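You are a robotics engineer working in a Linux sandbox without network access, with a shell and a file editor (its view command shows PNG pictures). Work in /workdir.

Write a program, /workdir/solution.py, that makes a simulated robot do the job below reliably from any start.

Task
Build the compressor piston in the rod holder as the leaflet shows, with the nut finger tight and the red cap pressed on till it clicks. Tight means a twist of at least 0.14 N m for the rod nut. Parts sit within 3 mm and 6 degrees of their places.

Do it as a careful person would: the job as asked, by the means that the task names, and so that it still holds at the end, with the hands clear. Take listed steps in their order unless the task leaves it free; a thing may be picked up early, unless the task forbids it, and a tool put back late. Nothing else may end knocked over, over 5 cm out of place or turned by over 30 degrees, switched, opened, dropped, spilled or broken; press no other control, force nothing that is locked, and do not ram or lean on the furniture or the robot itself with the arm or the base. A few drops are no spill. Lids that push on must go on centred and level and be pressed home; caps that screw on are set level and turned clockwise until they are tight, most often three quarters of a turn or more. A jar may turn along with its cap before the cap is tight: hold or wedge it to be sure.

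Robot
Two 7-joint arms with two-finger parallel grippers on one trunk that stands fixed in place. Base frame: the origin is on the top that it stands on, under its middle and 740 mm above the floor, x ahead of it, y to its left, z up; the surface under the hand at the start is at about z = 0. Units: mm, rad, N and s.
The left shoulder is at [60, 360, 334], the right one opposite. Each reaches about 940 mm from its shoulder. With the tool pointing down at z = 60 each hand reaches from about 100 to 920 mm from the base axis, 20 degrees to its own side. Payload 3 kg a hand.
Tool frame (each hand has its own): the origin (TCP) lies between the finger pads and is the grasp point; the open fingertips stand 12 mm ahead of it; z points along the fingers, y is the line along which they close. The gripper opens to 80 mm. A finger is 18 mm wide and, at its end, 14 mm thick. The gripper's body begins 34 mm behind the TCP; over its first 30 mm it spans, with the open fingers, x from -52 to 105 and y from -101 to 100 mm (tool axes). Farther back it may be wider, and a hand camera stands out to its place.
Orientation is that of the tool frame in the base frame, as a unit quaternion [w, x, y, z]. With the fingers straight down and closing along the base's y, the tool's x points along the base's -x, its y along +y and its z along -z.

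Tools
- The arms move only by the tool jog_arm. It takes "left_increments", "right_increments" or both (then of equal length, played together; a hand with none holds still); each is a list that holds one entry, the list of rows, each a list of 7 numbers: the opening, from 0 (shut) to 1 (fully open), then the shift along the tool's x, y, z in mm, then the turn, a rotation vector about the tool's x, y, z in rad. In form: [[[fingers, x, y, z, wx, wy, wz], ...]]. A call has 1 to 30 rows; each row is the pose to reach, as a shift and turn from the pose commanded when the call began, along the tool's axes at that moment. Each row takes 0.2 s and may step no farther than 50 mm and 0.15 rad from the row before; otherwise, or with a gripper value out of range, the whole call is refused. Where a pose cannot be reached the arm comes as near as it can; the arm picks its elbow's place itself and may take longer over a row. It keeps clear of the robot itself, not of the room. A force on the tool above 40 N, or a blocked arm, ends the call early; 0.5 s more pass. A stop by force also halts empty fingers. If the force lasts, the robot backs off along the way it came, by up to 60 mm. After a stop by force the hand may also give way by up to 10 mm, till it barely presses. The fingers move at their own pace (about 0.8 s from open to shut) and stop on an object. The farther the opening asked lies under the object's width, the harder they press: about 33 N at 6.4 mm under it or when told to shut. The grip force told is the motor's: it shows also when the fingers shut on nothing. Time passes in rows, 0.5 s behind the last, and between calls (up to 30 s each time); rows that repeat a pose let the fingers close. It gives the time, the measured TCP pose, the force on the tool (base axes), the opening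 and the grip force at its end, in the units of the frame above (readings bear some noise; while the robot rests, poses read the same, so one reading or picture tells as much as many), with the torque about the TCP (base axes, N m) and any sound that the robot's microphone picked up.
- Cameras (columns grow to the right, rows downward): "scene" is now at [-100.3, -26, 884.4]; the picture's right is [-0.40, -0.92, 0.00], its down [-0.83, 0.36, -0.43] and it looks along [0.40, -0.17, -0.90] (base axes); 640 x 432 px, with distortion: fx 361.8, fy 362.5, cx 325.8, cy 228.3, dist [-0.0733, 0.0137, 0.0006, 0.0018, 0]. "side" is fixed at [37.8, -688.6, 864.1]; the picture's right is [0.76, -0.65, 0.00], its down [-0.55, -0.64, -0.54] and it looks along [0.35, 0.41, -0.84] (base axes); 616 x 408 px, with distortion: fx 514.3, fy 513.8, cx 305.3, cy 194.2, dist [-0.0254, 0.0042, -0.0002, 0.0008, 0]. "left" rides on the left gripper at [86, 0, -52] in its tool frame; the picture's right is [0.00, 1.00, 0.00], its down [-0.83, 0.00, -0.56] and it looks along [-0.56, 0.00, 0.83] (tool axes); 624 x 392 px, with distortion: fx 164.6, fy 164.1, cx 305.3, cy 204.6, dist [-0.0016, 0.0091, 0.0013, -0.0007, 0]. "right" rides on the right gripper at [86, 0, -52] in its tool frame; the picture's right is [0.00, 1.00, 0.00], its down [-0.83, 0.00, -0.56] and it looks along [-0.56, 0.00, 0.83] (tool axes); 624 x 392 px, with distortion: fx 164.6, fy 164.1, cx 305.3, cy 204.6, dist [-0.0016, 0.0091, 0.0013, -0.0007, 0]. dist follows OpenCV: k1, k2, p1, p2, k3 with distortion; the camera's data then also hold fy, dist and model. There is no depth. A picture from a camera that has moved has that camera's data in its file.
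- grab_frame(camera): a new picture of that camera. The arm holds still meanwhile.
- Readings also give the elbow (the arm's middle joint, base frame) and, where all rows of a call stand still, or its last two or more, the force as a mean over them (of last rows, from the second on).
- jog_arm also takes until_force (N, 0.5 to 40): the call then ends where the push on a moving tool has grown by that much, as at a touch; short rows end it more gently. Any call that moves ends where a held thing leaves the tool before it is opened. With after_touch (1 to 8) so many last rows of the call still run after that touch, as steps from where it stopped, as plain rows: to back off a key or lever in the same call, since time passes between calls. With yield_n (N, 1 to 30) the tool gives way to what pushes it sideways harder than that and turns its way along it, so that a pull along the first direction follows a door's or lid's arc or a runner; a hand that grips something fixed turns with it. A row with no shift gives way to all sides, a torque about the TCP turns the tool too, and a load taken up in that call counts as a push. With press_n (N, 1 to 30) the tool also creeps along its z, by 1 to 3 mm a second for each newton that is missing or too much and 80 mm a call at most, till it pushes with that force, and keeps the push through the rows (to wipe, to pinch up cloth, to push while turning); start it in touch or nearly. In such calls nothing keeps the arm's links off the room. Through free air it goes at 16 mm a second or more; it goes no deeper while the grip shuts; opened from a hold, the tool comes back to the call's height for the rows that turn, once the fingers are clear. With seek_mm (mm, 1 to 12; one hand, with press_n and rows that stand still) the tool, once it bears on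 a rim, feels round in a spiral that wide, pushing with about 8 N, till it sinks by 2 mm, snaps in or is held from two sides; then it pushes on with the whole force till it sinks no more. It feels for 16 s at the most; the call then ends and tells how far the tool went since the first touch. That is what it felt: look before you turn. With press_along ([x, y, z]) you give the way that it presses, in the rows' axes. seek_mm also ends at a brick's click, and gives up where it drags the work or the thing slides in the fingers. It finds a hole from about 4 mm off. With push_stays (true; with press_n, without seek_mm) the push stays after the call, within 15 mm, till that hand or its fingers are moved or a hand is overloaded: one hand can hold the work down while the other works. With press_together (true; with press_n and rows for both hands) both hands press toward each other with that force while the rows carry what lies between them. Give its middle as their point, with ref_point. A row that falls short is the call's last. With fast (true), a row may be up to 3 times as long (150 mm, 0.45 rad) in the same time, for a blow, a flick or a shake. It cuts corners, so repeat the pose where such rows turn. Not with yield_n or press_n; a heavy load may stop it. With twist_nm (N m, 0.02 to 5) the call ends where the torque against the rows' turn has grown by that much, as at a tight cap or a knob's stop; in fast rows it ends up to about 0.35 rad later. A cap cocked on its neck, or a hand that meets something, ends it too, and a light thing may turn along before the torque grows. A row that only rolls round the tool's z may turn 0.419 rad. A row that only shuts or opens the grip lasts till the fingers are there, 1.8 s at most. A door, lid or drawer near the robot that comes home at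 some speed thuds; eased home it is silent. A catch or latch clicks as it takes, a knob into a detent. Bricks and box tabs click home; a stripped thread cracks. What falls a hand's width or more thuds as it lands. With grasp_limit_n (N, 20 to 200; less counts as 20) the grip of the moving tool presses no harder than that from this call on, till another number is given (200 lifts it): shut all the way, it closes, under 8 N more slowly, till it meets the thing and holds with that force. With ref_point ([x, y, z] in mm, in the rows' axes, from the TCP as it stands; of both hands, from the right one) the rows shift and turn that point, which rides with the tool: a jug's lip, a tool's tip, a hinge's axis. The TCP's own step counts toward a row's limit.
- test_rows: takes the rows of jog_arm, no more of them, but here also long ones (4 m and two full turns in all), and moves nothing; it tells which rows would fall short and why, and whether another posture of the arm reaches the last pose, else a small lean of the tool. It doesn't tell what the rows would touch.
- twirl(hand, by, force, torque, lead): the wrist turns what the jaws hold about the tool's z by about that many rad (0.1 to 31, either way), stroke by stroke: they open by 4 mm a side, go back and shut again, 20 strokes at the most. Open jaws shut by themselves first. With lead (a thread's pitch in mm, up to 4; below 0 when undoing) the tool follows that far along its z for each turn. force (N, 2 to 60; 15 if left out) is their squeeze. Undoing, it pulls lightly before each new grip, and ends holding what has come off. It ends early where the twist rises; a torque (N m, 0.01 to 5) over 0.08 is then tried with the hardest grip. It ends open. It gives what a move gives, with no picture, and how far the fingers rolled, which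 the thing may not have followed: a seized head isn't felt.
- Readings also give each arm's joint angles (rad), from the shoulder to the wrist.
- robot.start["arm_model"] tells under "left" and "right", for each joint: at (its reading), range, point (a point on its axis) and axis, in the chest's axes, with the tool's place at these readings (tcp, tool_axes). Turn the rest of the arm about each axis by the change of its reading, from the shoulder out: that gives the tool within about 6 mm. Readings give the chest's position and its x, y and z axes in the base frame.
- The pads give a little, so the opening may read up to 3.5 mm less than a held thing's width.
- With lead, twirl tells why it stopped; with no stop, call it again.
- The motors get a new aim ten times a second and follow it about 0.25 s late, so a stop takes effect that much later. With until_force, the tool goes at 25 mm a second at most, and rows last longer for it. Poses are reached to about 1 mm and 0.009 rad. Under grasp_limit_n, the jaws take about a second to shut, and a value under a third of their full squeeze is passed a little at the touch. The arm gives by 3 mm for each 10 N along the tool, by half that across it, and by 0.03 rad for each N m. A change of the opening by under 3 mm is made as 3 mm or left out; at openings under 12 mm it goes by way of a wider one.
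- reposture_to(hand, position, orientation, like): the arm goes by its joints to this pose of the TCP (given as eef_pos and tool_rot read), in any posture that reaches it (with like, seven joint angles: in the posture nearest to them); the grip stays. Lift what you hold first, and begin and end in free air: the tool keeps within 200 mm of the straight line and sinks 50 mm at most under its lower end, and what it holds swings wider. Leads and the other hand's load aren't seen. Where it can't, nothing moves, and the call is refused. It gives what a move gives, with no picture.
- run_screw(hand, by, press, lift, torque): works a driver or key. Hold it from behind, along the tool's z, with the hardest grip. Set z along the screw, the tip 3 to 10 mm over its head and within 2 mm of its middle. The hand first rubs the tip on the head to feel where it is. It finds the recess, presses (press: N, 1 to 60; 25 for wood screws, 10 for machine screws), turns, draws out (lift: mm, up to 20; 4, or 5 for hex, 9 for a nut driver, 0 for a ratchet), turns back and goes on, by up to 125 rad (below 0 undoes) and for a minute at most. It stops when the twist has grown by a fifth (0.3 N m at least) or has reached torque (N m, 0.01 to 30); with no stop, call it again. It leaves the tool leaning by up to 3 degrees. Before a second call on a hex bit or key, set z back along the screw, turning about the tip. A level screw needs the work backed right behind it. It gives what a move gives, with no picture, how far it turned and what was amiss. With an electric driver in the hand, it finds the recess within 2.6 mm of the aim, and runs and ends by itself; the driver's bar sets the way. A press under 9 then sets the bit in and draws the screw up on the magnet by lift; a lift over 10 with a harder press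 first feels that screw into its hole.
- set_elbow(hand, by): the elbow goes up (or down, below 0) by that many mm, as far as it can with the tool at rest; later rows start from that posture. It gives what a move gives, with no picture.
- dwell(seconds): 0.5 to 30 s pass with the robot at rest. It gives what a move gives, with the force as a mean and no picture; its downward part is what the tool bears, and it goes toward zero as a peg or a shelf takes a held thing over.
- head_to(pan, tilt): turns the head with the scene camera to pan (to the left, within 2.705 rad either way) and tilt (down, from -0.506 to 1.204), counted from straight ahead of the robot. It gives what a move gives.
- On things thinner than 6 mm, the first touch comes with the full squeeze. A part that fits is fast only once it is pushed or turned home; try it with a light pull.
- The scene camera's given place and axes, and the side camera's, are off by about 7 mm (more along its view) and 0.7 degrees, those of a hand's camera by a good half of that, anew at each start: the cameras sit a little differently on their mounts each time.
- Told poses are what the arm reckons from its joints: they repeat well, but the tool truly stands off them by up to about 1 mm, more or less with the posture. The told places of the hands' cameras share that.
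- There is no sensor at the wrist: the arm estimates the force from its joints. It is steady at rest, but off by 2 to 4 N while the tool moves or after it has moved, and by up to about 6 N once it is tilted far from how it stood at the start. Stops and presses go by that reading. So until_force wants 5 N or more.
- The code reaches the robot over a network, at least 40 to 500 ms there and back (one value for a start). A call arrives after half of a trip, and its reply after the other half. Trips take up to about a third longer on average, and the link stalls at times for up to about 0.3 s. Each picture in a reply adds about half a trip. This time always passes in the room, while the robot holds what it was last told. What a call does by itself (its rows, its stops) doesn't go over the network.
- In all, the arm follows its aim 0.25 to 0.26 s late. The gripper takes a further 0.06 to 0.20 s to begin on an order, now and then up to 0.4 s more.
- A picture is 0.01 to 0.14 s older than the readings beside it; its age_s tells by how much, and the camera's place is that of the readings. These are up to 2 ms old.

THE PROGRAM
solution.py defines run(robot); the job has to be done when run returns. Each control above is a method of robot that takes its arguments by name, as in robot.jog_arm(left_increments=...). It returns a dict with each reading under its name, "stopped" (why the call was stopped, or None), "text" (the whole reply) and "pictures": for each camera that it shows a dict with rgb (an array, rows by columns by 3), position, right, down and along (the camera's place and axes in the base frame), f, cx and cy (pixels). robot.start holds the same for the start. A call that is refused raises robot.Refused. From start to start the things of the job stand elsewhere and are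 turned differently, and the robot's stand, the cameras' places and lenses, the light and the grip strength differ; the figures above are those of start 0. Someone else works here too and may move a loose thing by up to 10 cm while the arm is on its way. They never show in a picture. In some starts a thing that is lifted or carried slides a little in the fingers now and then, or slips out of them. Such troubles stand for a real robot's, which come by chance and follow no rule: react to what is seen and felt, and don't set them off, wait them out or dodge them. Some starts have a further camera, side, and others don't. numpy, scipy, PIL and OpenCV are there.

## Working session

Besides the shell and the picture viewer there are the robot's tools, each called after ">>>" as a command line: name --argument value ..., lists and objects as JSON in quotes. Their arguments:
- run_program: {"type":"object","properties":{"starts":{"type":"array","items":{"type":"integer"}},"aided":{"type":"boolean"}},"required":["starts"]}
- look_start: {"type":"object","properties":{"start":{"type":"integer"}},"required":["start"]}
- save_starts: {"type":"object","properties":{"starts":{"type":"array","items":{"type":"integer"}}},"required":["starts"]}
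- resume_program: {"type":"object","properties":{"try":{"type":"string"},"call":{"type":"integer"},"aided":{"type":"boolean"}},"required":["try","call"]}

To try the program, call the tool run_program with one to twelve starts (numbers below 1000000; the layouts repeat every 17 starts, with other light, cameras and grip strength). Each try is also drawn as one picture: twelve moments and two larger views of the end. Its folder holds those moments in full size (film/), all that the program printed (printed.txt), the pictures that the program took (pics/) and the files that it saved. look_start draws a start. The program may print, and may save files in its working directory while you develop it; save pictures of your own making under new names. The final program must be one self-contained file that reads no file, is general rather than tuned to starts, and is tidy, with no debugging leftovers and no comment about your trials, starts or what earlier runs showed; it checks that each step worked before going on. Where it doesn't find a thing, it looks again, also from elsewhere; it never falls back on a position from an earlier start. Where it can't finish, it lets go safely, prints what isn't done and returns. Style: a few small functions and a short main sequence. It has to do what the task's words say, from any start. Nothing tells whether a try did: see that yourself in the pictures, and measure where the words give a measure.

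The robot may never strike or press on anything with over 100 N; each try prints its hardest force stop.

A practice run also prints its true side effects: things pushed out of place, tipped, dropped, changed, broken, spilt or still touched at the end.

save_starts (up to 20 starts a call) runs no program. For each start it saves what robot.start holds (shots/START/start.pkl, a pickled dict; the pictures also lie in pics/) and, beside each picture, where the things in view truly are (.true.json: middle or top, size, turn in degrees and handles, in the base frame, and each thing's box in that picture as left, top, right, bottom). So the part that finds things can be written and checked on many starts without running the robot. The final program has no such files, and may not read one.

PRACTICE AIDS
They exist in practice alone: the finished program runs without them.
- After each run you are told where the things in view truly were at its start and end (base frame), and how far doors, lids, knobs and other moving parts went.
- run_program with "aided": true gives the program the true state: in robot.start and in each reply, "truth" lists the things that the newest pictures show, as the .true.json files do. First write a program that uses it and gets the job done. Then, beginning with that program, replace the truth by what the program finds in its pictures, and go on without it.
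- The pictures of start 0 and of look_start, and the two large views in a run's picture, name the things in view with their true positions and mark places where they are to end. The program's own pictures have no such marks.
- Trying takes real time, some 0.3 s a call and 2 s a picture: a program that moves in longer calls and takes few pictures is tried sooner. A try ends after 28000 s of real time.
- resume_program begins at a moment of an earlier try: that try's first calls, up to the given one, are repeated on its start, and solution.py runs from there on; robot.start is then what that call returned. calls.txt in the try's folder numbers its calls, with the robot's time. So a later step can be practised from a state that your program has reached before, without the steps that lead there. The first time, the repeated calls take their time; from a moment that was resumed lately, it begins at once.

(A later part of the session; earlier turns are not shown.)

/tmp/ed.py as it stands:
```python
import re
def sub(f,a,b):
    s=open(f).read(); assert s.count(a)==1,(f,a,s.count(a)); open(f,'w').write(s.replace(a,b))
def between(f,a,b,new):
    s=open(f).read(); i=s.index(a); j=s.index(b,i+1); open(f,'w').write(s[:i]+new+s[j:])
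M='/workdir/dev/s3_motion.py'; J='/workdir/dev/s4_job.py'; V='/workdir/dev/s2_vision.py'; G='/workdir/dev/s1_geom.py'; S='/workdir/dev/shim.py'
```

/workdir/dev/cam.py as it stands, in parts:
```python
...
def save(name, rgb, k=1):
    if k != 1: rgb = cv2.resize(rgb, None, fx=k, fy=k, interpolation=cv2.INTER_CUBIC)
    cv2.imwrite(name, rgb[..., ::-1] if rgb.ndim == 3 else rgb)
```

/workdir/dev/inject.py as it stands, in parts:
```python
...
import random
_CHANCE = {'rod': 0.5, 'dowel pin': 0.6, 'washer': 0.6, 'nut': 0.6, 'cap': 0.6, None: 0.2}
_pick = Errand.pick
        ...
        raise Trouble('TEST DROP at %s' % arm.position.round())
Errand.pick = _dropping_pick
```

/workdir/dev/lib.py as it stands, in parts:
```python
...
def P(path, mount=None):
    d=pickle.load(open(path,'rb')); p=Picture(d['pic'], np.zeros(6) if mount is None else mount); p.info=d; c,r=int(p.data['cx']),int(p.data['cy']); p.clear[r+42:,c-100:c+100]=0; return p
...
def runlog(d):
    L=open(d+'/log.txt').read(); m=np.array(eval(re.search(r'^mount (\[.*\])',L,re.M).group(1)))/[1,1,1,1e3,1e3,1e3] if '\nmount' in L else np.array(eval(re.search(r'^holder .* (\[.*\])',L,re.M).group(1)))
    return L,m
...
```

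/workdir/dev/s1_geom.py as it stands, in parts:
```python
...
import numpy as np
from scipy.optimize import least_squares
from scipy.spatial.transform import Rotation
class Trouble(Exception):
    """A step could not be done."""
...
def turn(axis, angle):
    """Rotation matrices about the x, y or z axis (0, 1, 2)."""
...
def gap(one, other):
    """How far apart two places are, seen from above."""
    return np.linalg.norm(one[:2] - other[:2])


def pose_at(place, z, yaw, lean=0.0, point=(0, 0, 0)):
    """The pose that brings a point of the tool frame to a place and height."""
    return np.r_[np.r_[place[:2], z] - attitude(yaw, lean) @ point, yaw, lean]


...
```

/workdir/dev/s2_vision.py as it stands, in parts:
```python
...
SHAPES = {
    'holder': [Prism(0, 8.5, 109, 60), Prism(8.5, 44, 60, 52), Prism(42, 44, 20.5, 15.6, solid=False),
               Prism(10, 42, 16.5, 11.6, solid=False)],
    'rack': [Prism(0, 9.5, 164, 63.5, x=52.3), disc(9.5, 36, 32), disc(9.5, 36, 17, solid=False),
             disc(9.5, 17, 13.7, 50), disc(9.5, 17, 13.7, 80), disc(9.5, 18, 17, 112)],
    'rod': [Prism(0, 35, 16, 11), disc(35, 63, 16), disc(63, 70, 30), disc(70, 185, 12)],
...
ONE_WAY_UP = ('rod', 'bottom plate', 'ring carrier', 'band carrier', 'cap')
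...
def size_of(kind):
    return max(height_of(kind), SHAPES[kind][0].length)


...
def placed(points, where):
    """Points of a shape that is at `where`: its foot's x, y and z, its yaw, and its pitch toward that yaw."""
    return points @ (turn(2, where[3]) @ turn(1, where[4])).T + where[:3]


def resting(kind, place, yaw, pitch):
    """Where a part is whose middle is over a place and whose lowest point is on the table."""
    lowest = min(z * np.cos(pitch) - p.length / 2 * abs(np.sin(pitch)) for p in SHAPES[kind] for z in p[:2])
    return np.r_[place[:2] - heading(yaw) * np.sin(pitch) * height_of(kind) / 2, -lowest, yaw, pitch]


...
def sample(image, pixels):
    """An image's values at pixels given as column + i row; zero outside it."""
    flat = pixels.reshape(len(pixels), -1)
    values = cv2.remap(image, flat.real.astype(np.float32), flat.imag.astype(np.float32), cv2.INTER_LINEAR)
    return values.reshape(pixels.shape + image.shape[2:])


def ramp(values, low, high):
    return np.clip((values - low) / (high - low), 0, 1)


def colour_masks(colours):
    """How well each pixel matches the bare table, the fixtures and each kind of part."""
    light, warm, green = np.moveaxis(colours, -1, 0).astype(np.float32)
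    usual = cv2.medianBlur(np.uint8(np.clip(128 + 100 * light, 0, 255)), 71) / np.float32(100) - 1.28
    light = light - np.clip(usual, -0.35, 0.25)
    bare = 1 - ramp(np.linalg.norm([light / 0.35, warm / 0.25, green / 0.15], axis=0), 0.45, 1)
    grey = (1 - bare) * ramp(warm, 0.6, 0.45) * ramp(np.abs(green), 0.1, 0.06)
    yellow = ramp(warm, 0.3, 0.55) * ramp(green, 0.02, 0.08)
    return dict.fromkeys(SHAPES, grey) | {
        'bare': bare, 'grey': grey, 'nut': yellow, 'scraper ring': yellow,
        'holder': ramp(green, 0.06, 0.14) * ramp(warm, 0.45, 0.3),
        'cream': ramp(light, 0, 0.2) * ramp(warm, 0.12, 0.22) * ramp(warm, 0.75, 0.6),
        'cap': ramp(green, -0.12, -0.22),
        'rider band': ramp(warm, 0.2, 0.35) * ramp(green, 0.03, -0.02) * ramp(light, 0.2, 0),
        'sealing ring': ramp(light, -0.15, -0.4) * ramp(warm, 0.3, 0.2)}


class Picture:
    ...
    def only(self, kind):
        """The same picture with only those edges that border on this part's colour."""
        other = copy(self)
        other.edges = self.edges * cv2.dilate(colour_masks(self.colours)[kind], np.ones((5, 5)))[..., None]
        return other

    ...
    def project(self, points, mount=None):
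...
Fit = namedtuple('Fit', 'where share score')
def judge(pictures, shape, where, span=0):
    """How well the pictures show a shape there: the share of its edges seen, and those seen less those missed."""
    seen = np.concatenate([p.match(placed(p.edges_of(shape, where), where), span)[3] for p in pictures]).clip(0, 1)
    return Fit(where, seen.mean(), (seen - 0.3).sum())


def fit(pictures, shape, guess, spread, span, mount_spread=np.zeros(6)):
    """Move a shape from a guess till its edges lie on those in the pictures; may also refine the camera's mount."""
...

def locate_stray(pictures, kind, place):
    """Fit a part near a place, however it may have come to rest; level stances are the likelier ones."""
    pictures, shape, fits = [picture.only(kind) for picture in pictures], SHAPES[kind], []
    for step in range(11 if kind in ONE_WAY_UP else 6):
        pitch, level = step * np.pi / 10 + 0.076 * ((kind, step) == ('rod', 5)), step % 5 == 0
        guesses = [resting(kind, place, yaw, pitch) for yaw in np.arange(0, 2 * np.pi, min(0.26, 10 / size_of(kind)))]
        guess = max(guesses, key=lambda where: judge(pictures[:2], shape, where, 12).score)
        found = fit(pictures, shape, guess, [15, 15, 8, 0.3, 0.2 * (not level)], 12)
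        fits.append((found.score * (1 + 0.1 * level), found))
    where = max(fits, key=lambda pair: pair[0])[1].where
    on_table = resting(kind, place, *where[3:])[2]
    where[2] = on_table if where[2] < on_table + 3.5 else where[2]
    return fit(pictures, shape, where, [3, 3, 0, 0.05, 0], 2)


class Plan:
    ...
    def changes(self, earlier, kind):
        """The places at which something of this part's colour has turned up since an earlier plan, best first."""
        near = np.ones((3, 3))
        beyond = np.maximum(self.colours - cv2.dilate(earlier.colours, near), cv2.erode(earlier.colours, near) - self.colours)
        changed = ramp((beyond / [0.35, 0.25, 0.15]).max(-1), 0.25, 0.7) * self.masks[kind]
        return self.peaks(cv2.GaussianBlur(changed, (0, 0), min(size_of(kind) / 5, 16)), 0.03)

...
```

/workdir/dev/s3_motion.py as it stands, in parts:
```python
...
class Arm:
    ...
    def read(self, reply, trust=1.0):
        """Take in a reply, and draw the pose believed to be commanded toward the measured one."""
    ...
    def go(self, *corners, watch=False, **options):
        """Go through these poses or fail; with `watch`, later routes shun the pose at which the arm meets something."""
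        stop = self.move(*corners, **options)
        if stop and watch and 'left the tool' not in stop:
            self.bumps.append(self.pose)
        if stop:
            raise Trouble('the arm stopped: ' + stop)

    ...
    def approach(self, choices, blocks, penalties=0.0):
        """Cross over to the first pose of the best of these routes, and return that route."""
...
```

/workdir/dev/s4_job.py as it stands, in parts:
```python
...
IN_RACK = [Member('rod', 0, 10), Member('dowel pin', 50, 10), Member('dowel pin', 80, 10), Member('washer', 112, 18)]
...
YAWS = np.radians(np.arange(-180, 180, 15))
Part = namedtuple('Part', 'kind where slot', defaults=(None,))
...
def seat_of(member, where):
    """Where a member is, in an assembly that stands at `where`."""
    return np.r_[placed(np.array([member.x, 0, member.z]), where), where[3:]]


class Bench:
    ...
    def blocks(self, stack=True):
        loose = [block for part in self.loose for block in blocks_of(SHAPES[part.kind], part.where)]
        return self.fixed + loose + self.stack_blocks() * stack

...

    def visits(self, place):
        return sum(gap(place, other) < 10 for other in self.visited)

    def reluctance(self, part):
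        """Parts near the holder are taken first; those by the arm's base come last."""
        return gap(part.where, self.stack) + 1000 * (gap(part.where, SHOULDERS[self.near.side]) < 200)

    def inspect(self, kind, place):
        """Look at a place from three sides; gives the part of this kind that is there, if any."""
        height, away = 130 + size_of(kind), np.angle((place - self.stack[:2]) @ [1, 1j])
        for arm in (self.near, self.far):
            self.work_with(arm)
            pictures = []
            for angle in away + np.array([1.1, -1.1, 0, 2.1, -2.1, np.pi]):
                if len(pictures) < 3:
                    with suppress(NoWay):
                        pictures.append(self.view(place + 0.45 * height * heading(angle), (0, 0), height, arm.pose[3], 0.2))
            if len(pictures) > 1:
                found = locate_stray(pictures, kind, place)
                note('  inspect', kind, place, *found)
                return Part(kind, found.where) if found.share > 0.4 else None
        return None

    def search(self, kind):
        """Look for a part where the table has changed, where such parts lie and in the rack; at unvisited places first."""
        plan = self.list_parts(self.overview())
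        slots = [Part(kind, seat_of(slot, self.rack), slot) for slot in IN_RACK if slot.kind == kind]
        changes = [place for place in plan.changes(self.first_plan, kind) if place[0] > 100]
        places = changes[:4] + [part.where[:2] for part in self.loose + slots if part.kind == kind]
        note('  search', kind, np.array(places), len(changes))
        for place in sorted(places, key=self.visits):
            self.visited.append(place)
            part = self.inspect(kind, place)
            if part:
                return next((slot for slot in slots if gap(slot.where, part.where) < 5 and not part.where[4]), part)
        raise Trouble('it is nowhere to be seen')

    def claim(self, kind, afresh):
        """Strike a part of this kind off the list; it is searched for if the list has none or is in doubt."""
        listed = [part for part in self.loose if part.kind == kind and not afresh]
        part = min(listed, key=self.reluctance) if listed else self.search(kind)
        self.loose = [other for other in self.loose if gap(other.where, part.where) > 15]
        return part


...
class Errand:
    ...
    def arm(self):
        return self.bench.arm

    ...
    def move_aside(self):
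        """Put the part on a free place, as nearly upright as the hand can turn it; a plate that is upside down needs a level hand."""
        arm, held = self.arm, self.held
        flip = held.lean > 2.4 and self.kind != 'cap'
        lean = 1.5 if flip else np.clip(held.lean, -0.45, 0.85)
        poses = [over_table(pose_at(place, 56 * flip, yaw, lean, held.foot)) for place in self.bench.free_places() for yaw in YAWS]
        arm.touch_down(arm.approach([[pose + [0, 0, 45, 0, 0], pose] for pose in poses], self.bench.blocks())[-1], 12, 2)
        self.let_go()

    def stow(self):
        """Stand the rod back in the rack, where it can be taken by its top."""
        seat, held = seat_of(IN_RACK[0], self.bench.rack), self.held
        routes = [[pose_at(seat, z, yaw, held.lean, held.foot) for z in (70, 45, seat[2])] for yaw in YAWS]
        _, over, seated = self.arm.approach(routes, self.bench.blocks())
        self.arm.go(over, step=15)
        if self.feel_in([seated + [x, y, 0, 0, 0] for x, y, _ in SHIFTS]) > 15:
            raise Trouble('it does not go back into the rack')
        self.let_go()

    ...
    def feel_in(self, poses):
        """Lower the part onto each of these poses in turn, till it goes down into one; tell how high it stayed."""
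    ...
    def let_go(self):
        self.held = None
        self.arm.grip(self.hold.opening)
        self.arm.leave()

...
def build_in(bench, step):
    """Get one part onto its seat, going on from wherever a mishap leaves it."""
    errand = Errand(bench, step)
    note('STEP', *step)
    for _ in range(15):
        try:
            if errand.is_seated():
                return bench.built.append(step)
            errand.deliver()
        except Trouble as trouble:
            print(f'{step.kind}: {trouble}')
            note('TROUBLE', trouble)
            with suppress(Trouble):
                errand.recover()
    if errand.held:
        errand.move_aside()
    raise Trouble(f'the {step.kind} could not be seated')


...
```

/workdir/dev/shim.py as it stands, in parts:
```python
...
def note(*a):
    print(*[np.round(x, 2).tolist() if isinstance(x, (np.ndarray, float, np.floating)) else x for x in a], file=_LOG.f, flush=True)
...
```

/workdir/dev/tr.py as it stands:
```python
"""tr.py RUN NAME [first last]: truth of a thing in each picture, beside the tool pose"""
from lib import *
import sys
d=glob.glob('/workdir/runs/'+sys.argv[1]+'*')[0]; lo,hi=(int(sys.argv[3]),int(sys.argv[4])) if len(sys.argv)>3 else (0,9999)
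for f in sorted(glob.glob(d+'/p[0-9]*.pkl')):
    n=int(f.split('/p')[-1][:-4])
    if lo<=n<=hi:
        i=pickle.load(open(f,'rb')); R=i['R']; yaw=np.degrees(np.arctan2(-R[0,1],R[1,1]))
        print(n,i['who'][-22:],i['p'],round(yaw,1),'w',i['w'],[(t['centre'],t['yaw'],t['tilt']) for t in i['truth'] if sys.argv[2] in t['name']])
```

```bash
cd /workdir; for s in 102 104 105 106 107; do grep -m3 "PIC.*inspect" runs/031_start$s/log.txt | cut -d' ' -f1 | tr '\n' ' '; echo; done; dev/py dev/tr.py 031_start104 "piston rod" 85 105;  dev/py dev/tr.py 031_start107 "piston rod" 85 105
```

```text
620 624 628 
103 109 113 
147 151 155 
449 453 457 
90 96 100 
94 rch/overview/view/look [363.1 496.4 352.4] -0.1 w 0.0 [([405.0, 349.0, 24.0], -65.0, 78)]
97 rch/overview/view/look [362.8 286.  351.6] -0.1 w 0.0 [([405.0, 349.0, 24.0], -65.0, 78)]
100 rch/overview/view/look [362.7  75.9 351.6] -0.1 w 0.0 [([405.0, 349.0, 24.0], -65.0, 78)]
103 arch/inspect/view/look [442.  487.1 247.7] -0.0 w 0.0 [([405.0, 349.0, 24.0], -65.0, 78)]
87 rch/overview/view/look [ 362.8 -321.8  351.6] 0.1 w 0.0 [([413.0, -100.0, 13.0], -4.0, 95)]
90 arch/inspect/view/look [400.1  33.6 246.3] -0.1 w 0.0 [([413.0, -100.0, 13.0], -4.0, 95)]
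96 arch/inspect/view/look [570.6  -6.4 246.3] 74.8 w 0.0 [([413.0, -100.0, 13.0], -4.0, 95)]
100 arch/inspect/view/look [492.5 118.3 246.3] 75.1 w 0.0 [([413.0, -100.0, 13.0], -4.0, 95)]
104 arch/inspect/view/look [225.7 140.9 247.1] 60.0 w 0.0 [([413.0, -100.0, 13.0], -4.0, 95)]
```

```bash
cd /workdir; cat > /tmp/q.py <<'EOF'
from lib import *
from PIL import Image
ims=[]
for run,ns in (('102',(620,624,628)),('104',(103,109,113)),('105',(147,151,155)),('106',(449,453,457)),('107',(90,96,100))):
    d='runs/031_start'+run; L,m=runlog(d); pics=[P(d+'/p%03d.pkl'%n,m) for n in ns]
    T=[t for p in pics for t in p.info['truth'] if t['name']=='piston rod'][0]; c=np.array(T['centre']); row=[]
    for p in pics:
        z=p.project(c); x,y=int(np.clip(z.real,70,554)),int(np.clip(z.imag,70,322)); row.append(cv2.resize(p.data['rgb'][y-70:y+70,x-70:x+70][::-1,::-1],None,fx=2,fy=2,interpolation=cv2.INTER_CUBIC))
    ims.append(np.vstack(row))
    t=time.time(); f=locate_stray(pics,'rod',c[:2]+[3,-4]); print(run,c,T['tilt'],placed(np.array([0,0,92.5]),f.where)-c,np.degrees(f.where[3:]),'%.2f %.1f'%f[1:],'%.1fs'%(time.time()-t), 'all edges %.2f'%judge(pics,SHAPES['rod'],f.where).share)
Image.fromarray(np.hstack(ims)).save('v/a.png')
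EOF
dev/py /tmp/q.py
```

```text
102 [ 363. -146.   49.] 108 [ 1.61 -1.59 -5.48] [ 83.04 106.17] 0.19 -58.1 24.8s all edges 0.21
104 [405. 349.  24.] 78 [ -0.37  -1.37 -10.75] [25.43 94.35] 0.23 -36.9 24.2s all edges 0.23
105 [400. 166.  13.] 95 [ 7.27 -6.21  0.25] [226.68  94.35] 0.31 3.1 26.8s all edges 0.33
106 [316. 137.  21.] 100 [-7.56 -5.58 10.01] [115.53 105.83] 0.22 -43.6 27.3s all edges 0.23
107 [ 413. -100.   13.] 95 [ 1.82 -7.21  0.25] [281.64  94.35] 0.17 -69.6 24.2s all edges 0.19
```

View /workdir/v/a.png

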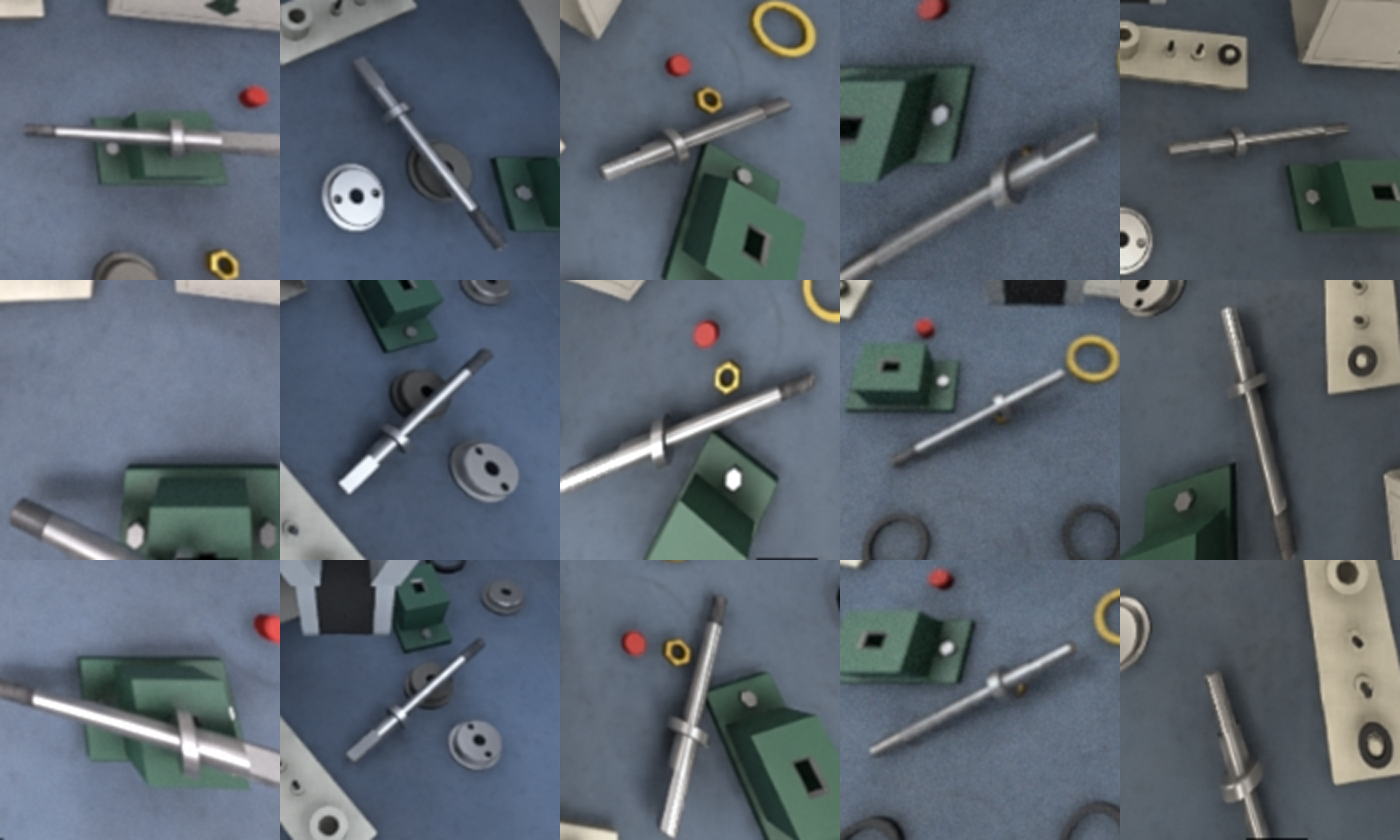

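```bash
cd /workdir; python -c "import scipy;print(scipy.__version__)"; cat > /tmp/q.py <<'EOF'
from lib import *
from PIL import Image
ims=[]
for run,n in (('102',620),('104',109),('105',155),('106',453),('107',90)):
    d='runs/031_start'+run; L,m=runlog(d); p=P(d+'/p%03d.pkl'%n,m)
    c=np.array([t for t in p.info['truth'] if t['name']=='piston rod'][0]['centre'])
    z=p.project(c); x,y=int(np.clip(z.real,70,554)),int(np.clip(z.imag,70,322)); M=colour_masks(p.colours)
    row=[np.uint8(255*np.clip(a,0,1))[y-70:y+70,x-70:x+70][::-1,::-1] for a in (M['grey'],p.colours[...,1]*1.5+0.1,p.colours[...,0]*.5+.5)]
    ims.append(cv2.resize(np.vstack(row),None,fx=2,fy=2,interpolation=cv2.INTER_NEAREST))
Image.fromarray(np.hstack(ims)).save('v/a.png')
EOF
dev/py /tmp/q.py
```

```text
1.16.1
```

View /workdir/v/a.png

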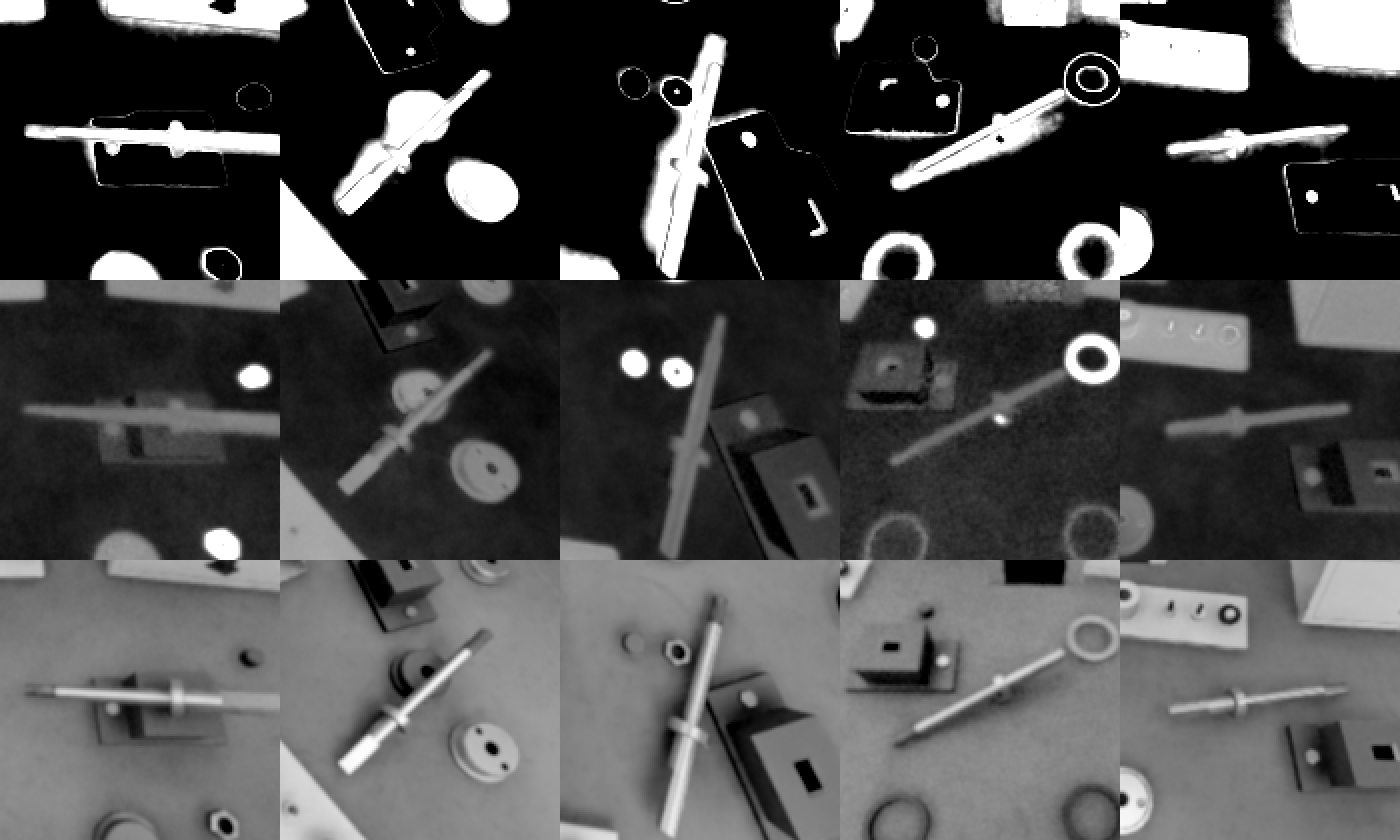

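```bash
cd /workdir; cat > /tmp/e.py <<'EOF'
exec(open('/tmp/ed.py').read())
sub(G,"from scipy.optimize import least_squares","from scipy.optimize import differential_evolution, least_squares")
sub(V,"'bare': bare, 'grey': grey, 'nut': yellow,","'bare': bare, 'grey': grey, 'rod': grey * ramp(warm, 0.03, 0.2), 'nut': yellow,")
between(V,"def locate_stray(","    where = max(fits",'''def locate_rod(pictures, place):
    """Fit the rod near a place, however it may have fallen; it is so shiny that its silhouette tells more than its edges."""
    stations = [(z, 8 if z < 63 else 6) for z in range(3, 185, 7)] + [(66.5, 15)] * 3
    inner = [(0, side * (radius - 2.5), z) for z, radius in stations for side in (-1, 1)]
    outer = [(0, side * (radius + 3.5), z) for z, radius in stations for side in (-1, 1)] + [(0, 0, -4), (0, 0, 189)] * 2
    points, weights = np.array(inner + outer) - [0, 0, 92], np.r_[np.ones(len(inner)), -np.ones(len(outer))] / len(inner)
    masks = [colour_masks(picture.colours)['rod'] for picture in pictures]

    def misfit(states):
        spots = np.moveaxis(turn(2, states[3]) @ turn(1, states[4]) @ points.T, -2, -1) + states[:3].T[..., None, :]
        return -np.mean([sample(mask, picture.project(spots)) @ weights for picture, mask in zip(pictures, masks)], 0)

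    def best(low, high):
        return differential_evolution(misfit, np.c_[low, high], popsize=40, maxiter=120, tol=0.002, seed=0, polish=False,
                                      vectorized=True, updating='deferred')

    rough = min((best(np.r_[place - 70, 10, yaw, 0.7], np.r_[place + 70, 80, yaw + 0.8, 2.4]) for yaw in np.arange(4) * np.pi / 4),
                key=lambda result: result.fun).x
    ends, spread = [rough, np.r_[rough[:3], rough[3] + np.pi, np.pi - rough[4]]], np.array([12, 12, 8, 0.08, 0.15])
    result = min((best(end - spread, end + spread) for end in ends), key=lambda result: result.fun)
    return Fit(np.r_[placed(np.array([0, 0, -92]), result.x), result.x[3:]], -result.fun, -result.fun)


def locate_stray(pictures, kind, place):
    """Fit a part near a place, however it may have come to rest; level stances are the likelier ones."""
    if kind == 'rod':
        return locate_rod(pictures, place)
    pictures, shape, fits = [picture.only(kind) for picture in pictures], SHAPES[kind], []
    span = 10 + int(size_of(kind) / 5)
    for step in range(11 if kind in ONE_WAY_UP else 6):
        pitch, level = step * np.pi / 10, step % 5 == 0
        guesses = [resting(kind, place, yaw, pitch) for yaw in np.arange(0, 2 * np.pi, 0.3)]
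        guess = max(guesses, key=lambda where: judge(pictures[:2], shape, where, span).score)
        found = fit(pictures, shape, guess, [20, 20, 8, 0.3, 0.2 * (not level)], span)
        fits.append((found.score * (1 + 0.1 * level), found))
''')
EOF
python /tmp/e.py; cat > /tmp/q.py <<'EOF'
from lib import *
for run in ('102','104','105','106','107'):
    d='runs/031_start'+run; L,m=runlog(d); ns=[]; k=0
    for l in L.split('\n'):
        if 'PIC' in l and 'inspect' in l: ns.append(int(l.split()[0]))
        if l.startswith('  inspect'):
            place=np.array(eval(re.search(r'\[.*?\]',l).group(0))); pics=[P(d+'/p%03d.pkl'%n,m) for n in ns[-3:]]; ns=[]
            T=[t for p in pics for t in p.info['truth'] if t['name']=='piston rod']; c=np.array(T[0]['centre']) if T else np.zeros(3)
            t=time.time(); f=locate_stray(pics,'rod',place); print(run,place,c,T and T[0]['tilt'],placed(np.array([0,0,92.5]),f.where)-c,np.degrees(f.where[3:]),'%.2f'%f[1],'%.1fs'%(time.time()-t),flush=True)
            k+=1
            if k>5: break
EOF
dev/py /tmp/q.py
```

```text
102 [ 372. -166.] [ 363. -146.   49.] 108 [ 2.22  1.64 -0.16] [ 82.58 108.32] 0.63 1.7s
102 [364.  30.] [ 363. -146.   49.] 108 [ 15.36  93.63 -26.46] [261.85  77.14] 0.35 2.1s
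102 [550.  52.] [ 363. -146.   49.] 108 [139.28 144.84 -41.62] [271.56  91.07] 0.36 1.5s
102 [528.1   51.26] [ 363. -146.   49.] 108 [138.58 143.16 -41.31] [271.37  89.95] 0.41 1.4s
102 [ 358. -182.] [ 363. -146.   49.] 108 [ 2.07  0.72 -0.41] [ 83.12 106.13] 0.74 1.8s
102 [544.  54.] [ 363. -146.   49.] 108 [139.19 141.43 -42.73] [271.45  91.34] 0.38 1.9s
104 [446. 368.] [405. 349.  24.] 78 [ 1.78  0.83 -0.28] [204.91  78.23] 0.56 1.7s
104 [554. 436.] [405. 349.  24.] 78 [116.51  44.59 -16.78] [115.07  89.44] 0.40 1.7s
104 [364. 322.] [405. 349.  24.] 78 [ 3.13  1.78 -0.21] [205.01  77.79] 0.52 1.7s
104 [524.08 450.44] [405. 349.  24.] 78 [116.95  40.7  -20.47] [292.71  92.11] 0.41 1.8s
104 [434. 360.] [405. 349.  24.] 78 [2.93 1.74 0.39] [204.99  78.38] 0.56 1.7s
104 [540. 450.] [405. 349.  24.] 78 [76.28 43.87 10.31] [44.67 47.9 ] 0.40 1.8s
105 [412. 178.] [400. 166.  13.] 95 [ 0.57 -1.76  2.96] [226.62  95.92] 0.76 1.7s
105 [596. 342.] [400. 166.  13.] 95 [177.54 112.88  -5.47] [67.42 89.26] 0.40 1.8s
105 [204. 220.] [400. 166.  13.] 95 [-181.47   -9.06    4.63] [337.47 148.47] 0.23 2.1s
105 [550. 492.] [400. 166.  13.] 95 [ 82.45 339.53  29.61] [33.5  34.99] 0.19 1.6s
105 [574.18 342.98] [400. 166.  13.] 95 [180.97 121.6   -4.62] [248.92  90.23] 0.40 1.7s
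105 [612. 346.] [400. 166.  13.] 95 [176.44 110.72  -5.51] [249.5   92.79] 0.40 1.7s
106 [330. 110.] [316. 137.  21.] 100 [-0.74  2.19 -1.36] [116.28  99.27] 0.65 1.7s
106 [394. 454.] [316. 137.  21.] 100 [ 12.15 366.28  52.42] [-1.9 40.2] 0.31 2.1s
106 [252. -80.] [316. 137.  21.] 100 [   9.96 -254.58   33.46] [174.67  42.94] 0.37 2.5s
106 [506.1 419.9] [316. 137.  21.] 100 [150.27 233.97 -16.28] [256.8   91.93] 0.40 2.1s
107 [410. -80.] [ 413. -100.   13.] 95 [-1.04 -1.66 -0.66] [279.17  92.99] 0.62 1.7s
107 [324.  34.] [ 413. -100.   13.] 95 [-133.71  155.48   45.26] [194.63 142.95] 0.36 2.7s
107 [538.  30.] [ 413. -100.   13.] 95 [69.71 84.62 -6.27] [83.14 88.28] 0.33 2.1s
107 [180. -50.] [ 413. -100.   13.] 95 [-183.78   93.16   28.38] [209.39  40.85] 0.21 2.4s
107 [517.11  30.08] [ 413. -100.   13.] 95 [123.66  73.15  -7.39] [263.27  90.83] 0.40 1.6s
107 [214. 114.] [ 413. -100.   13.] 95 [-164.7   141.23   17.41] [157.57  34.04] 0.19 2.4s
```

```bash
cd /workdir; cat > /tmp/e.py <<'EOF'
exec(open('/tmp/ed.py').read())
between(V,"    inner = [(0, side * (radius - 2.5)","    def best(low, high):",'''    points = np.array([[[(0, side * (radius + out), z - 92) for side in (-1, 1)] for z, radius in stations]
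                       + [[(0, 0, side * (92 + out)) for side in (-1, 1)]] * 2 for out in (-2.5, 3.5)])
    masks = [colour_masks(picture.colours)['rod'] for picture in pictures]

    def misfit(states):
        spots = np.einsum('nij,abcj->nabci', turn(2, states[3]) @ turn(1, states[4]), points) + states[:3].T[:, None, None, None]
        seen = np.mean([sample(mask, picture.project(spots)) for picture, mask in zip(pictures, masks)], 0)
        return (seen[:, 1] - seen[:, 0]).max(-1).mean(-1)

''')
EOF
python /tmp/e.py; dev/py /tmp/q.py
```

```text
102 [ 372. -166.] [ 363. -146.   49.] 108 [ 2.35  1.95 -0.31] [ 82.89 108.5 ] 0.58 4.6s
102 [364.  30.] [ 363. -146.   49.] 108 [ 7.99 97.67 24.13] [89.48 54.21] 0.23 5.9s
102 [550.  52.] [ 363. -146.   49.] 108 [165.29 164.92  13.9 ] [83.05 70.37] 0.21 5.3s
102 [528.1   51.26] [ 363. -146.   49.] 108 [170.52 196.74  18.25] [271.66  89.74] 0.17 5.4s
102 [ 358. -182.] [ 363. -146.   49.] 108 [ 2.64  1.04 -1.04] [ 82.71 107.73] 0.70 4.8s
102 [544.  54.] [ 363. -146.   49.] 108 [157.29 148.15  -1.1 ] [75.63 58.27] 0.23 5.4s
104 [446. 368.] [405. 349.  24.] 78 [ 2.02  0.66 -0.2 ] [204.73  78.5 ] 0.53 5.2s
104 [554. 436.] [405. 349.  24.] 78 [92.04 51.09 15.78] [42.76 41.44] 0.35 5.7s
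104 [364. 322.] [405. 349.  24.] 78 [ 1.88  0.72 -0.62] [204.94  79.08] 0.50 5.0s
104 [524.08 450.44] [405. 349.  24.] 78 [97.52 64.81 32.54] [55.41 37.02] 0.31 5.0s
104 [434. 360.] [405. 349.  24.] 78 [1.63 0.7  0.05] [204.66  78.19] 0.54 5.2s
104 [540. 450.] [405. 349.  24.] 78 [81.15 48.05 14.48] [45.61 45.92] 0.37 5.1s
105 [412. 178.] [400. 166.  13.] 95 [ 0.07 -1.83  2.65] [226.92  96.49] 0.68 5.4s
105 [596. 342.] [400. 166.  13.] 95 [155.2  142.22  57.84] [67.55 90.63] 0.16 5.2s
105 [204. 220.] [400. 166.  13.] 95 [-166.06   91.86    8.99] [60.99 48.48] 0.10 5.8s
105 [550. 492.] [400. 166.  13.] 95 [ 76.26 387.85   8.63] [73.01 52.79] 0.10 6.4s
105 [574.18 342.98] [400. 166.  13.] 95 [151.5  141.99  57.2 ] [67.17 90.73] 0.17 4.8s
105 [612. 346.] [400. 166.  13.] 95 [158.1  143.16  58.32] [66.86 90.92] 0.16 4.6s
106 [330. 110.] [316. 137.  21.] 100 [ 0.94  2.18 -2.68] [116.85  97.79] 0.56 5.0s
106 [394. 454.] [316. 137.  21.] 100 [ 83.78 309.94   6.93] [83.14 37.58] 0.11 6.1s
106 [252. -80.] [316. 137.  21.] 100 [-120.14 -146.1    13.43] [ 94.31 142.04] 0.17 6.4s
106 [506.1 419.9] [316. 137.  21.] 100 [191.27 270.51  40.46] [77.4  86.28] 0.19 5.0s
107 [410. -80.] [ 413. -100.   13.] 95 [-0.95 -1.77 -1.28] [278.68  93.61] 0.59 4.8s
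107 [324.  34.] [ 413. -100.   13.] 95 [-21.89  74.41  48.91] [114.99  40.38] 0.26 6.4s
107 [538.  30.] [ 413. -100.   13.] 95 [94.43 87.48 49.66] [73.84 66.95] 0.21 5.7s
107 [180. -50.] [ 413. -100.   13.] 95 [-226.65   53.42   -1.8 ] [48.05 74.92] 0.09 6.2s
107 [517.11  30.08] [ 413. -100.   13.] 95 [107.43 116.39  52.21] [82.28 86.87] 0.17 5.0s
107 [214. 114.] [ 413. -100.   13.] 95 [-221.5   256.73    6.42] [119.74  50.8 ] 0.11 6.7s
```

```bash
cd /workdir; cat > /tmp/e.py <<'EOF'
exec(open('/tmp/ed.py').read())
between(J,"        slots = [Part(kind, seat_of(slot","    def claim(",'''        changes = [Part(kind, place) for place in plan.changes(self.first_plan, kind) if place[0] > 100]
        slots = [Part(slot.kind, seat_of(slot, self.rack), slot) for slot in IN_RACK]
        guesses = [part for part in changes[:4] + self.loose + slots if part.kind == kind]
        note('  search', kind, np.array([g.where[:2] for g in guesses]), len(changes))
        for guess in sorted(guesses, key=lambda part: sum(gap(part.where, place) < 10 for place in self.visited)):
            self.visited.append(guess.where)
            part = guess if guess.slot else self.inspect(kind, guess.where[:2])
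            if part:
                return part
        raise Trouble('it is nowhere to be seen')

''')
between(J,"    def visits(self, place):","    def reluctance(","")
sub(J,"height, arm.pose[3], 0.2))","height, arm.pose[3], 0.35))")
sub(J,"""        part = min(listed, key=self.reluctance) if listed else self.search(kind)
""","""        part = min(listed, key=self.reluctance) if listed else self.search(kind)
""")
between(J,"        routes = [[pose_at(seat, z, yaw, held.lean, held.foot) for z in (70","        self.let_go()\n\n    def gauge",'''        routes = [[pose_at(seat, z, yaw, held.lean, held.foot) for z in (70, 47, 18)] for yaw in YAWS]
        _, over, inside = self.arm.approach(routes, self.bench.blocks())
        self.arm.go(over, step=15)
        shifts = [(along, across) for across in (0, 2.5, -2.5) for along in (0, 3, -3, 6, -6, 9, -9)]
        if self.feel_in([inside + np.r_[turn(2, inside[3])[:2, :2] @ shift, 0, 0, 0] for shift in shifts]) > 5.5:
            raise Trouble('it does not go back into the rack')
''')
F='/workdir/dev/inject.py'
sub(F,"_CHANCE = {'rod': 0.5,","_LAST = 1\n_CHANCE = {'rod': 1,")
sub(F,"Errand.pick = _dropping_pick","""Errand.pick = _dropping_pick
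_build_in = build_in
def build_in(bench, step):
    if len(bench.built) >= _LAST: raise Trouble('TEST END')
    _build_in(bench, step)""")
sub(J,"for _ in range(15):","for _ in range(8):")
EOF
python /tmp/e.py; dev/mk inject
```

```text
1263 solution.py
```

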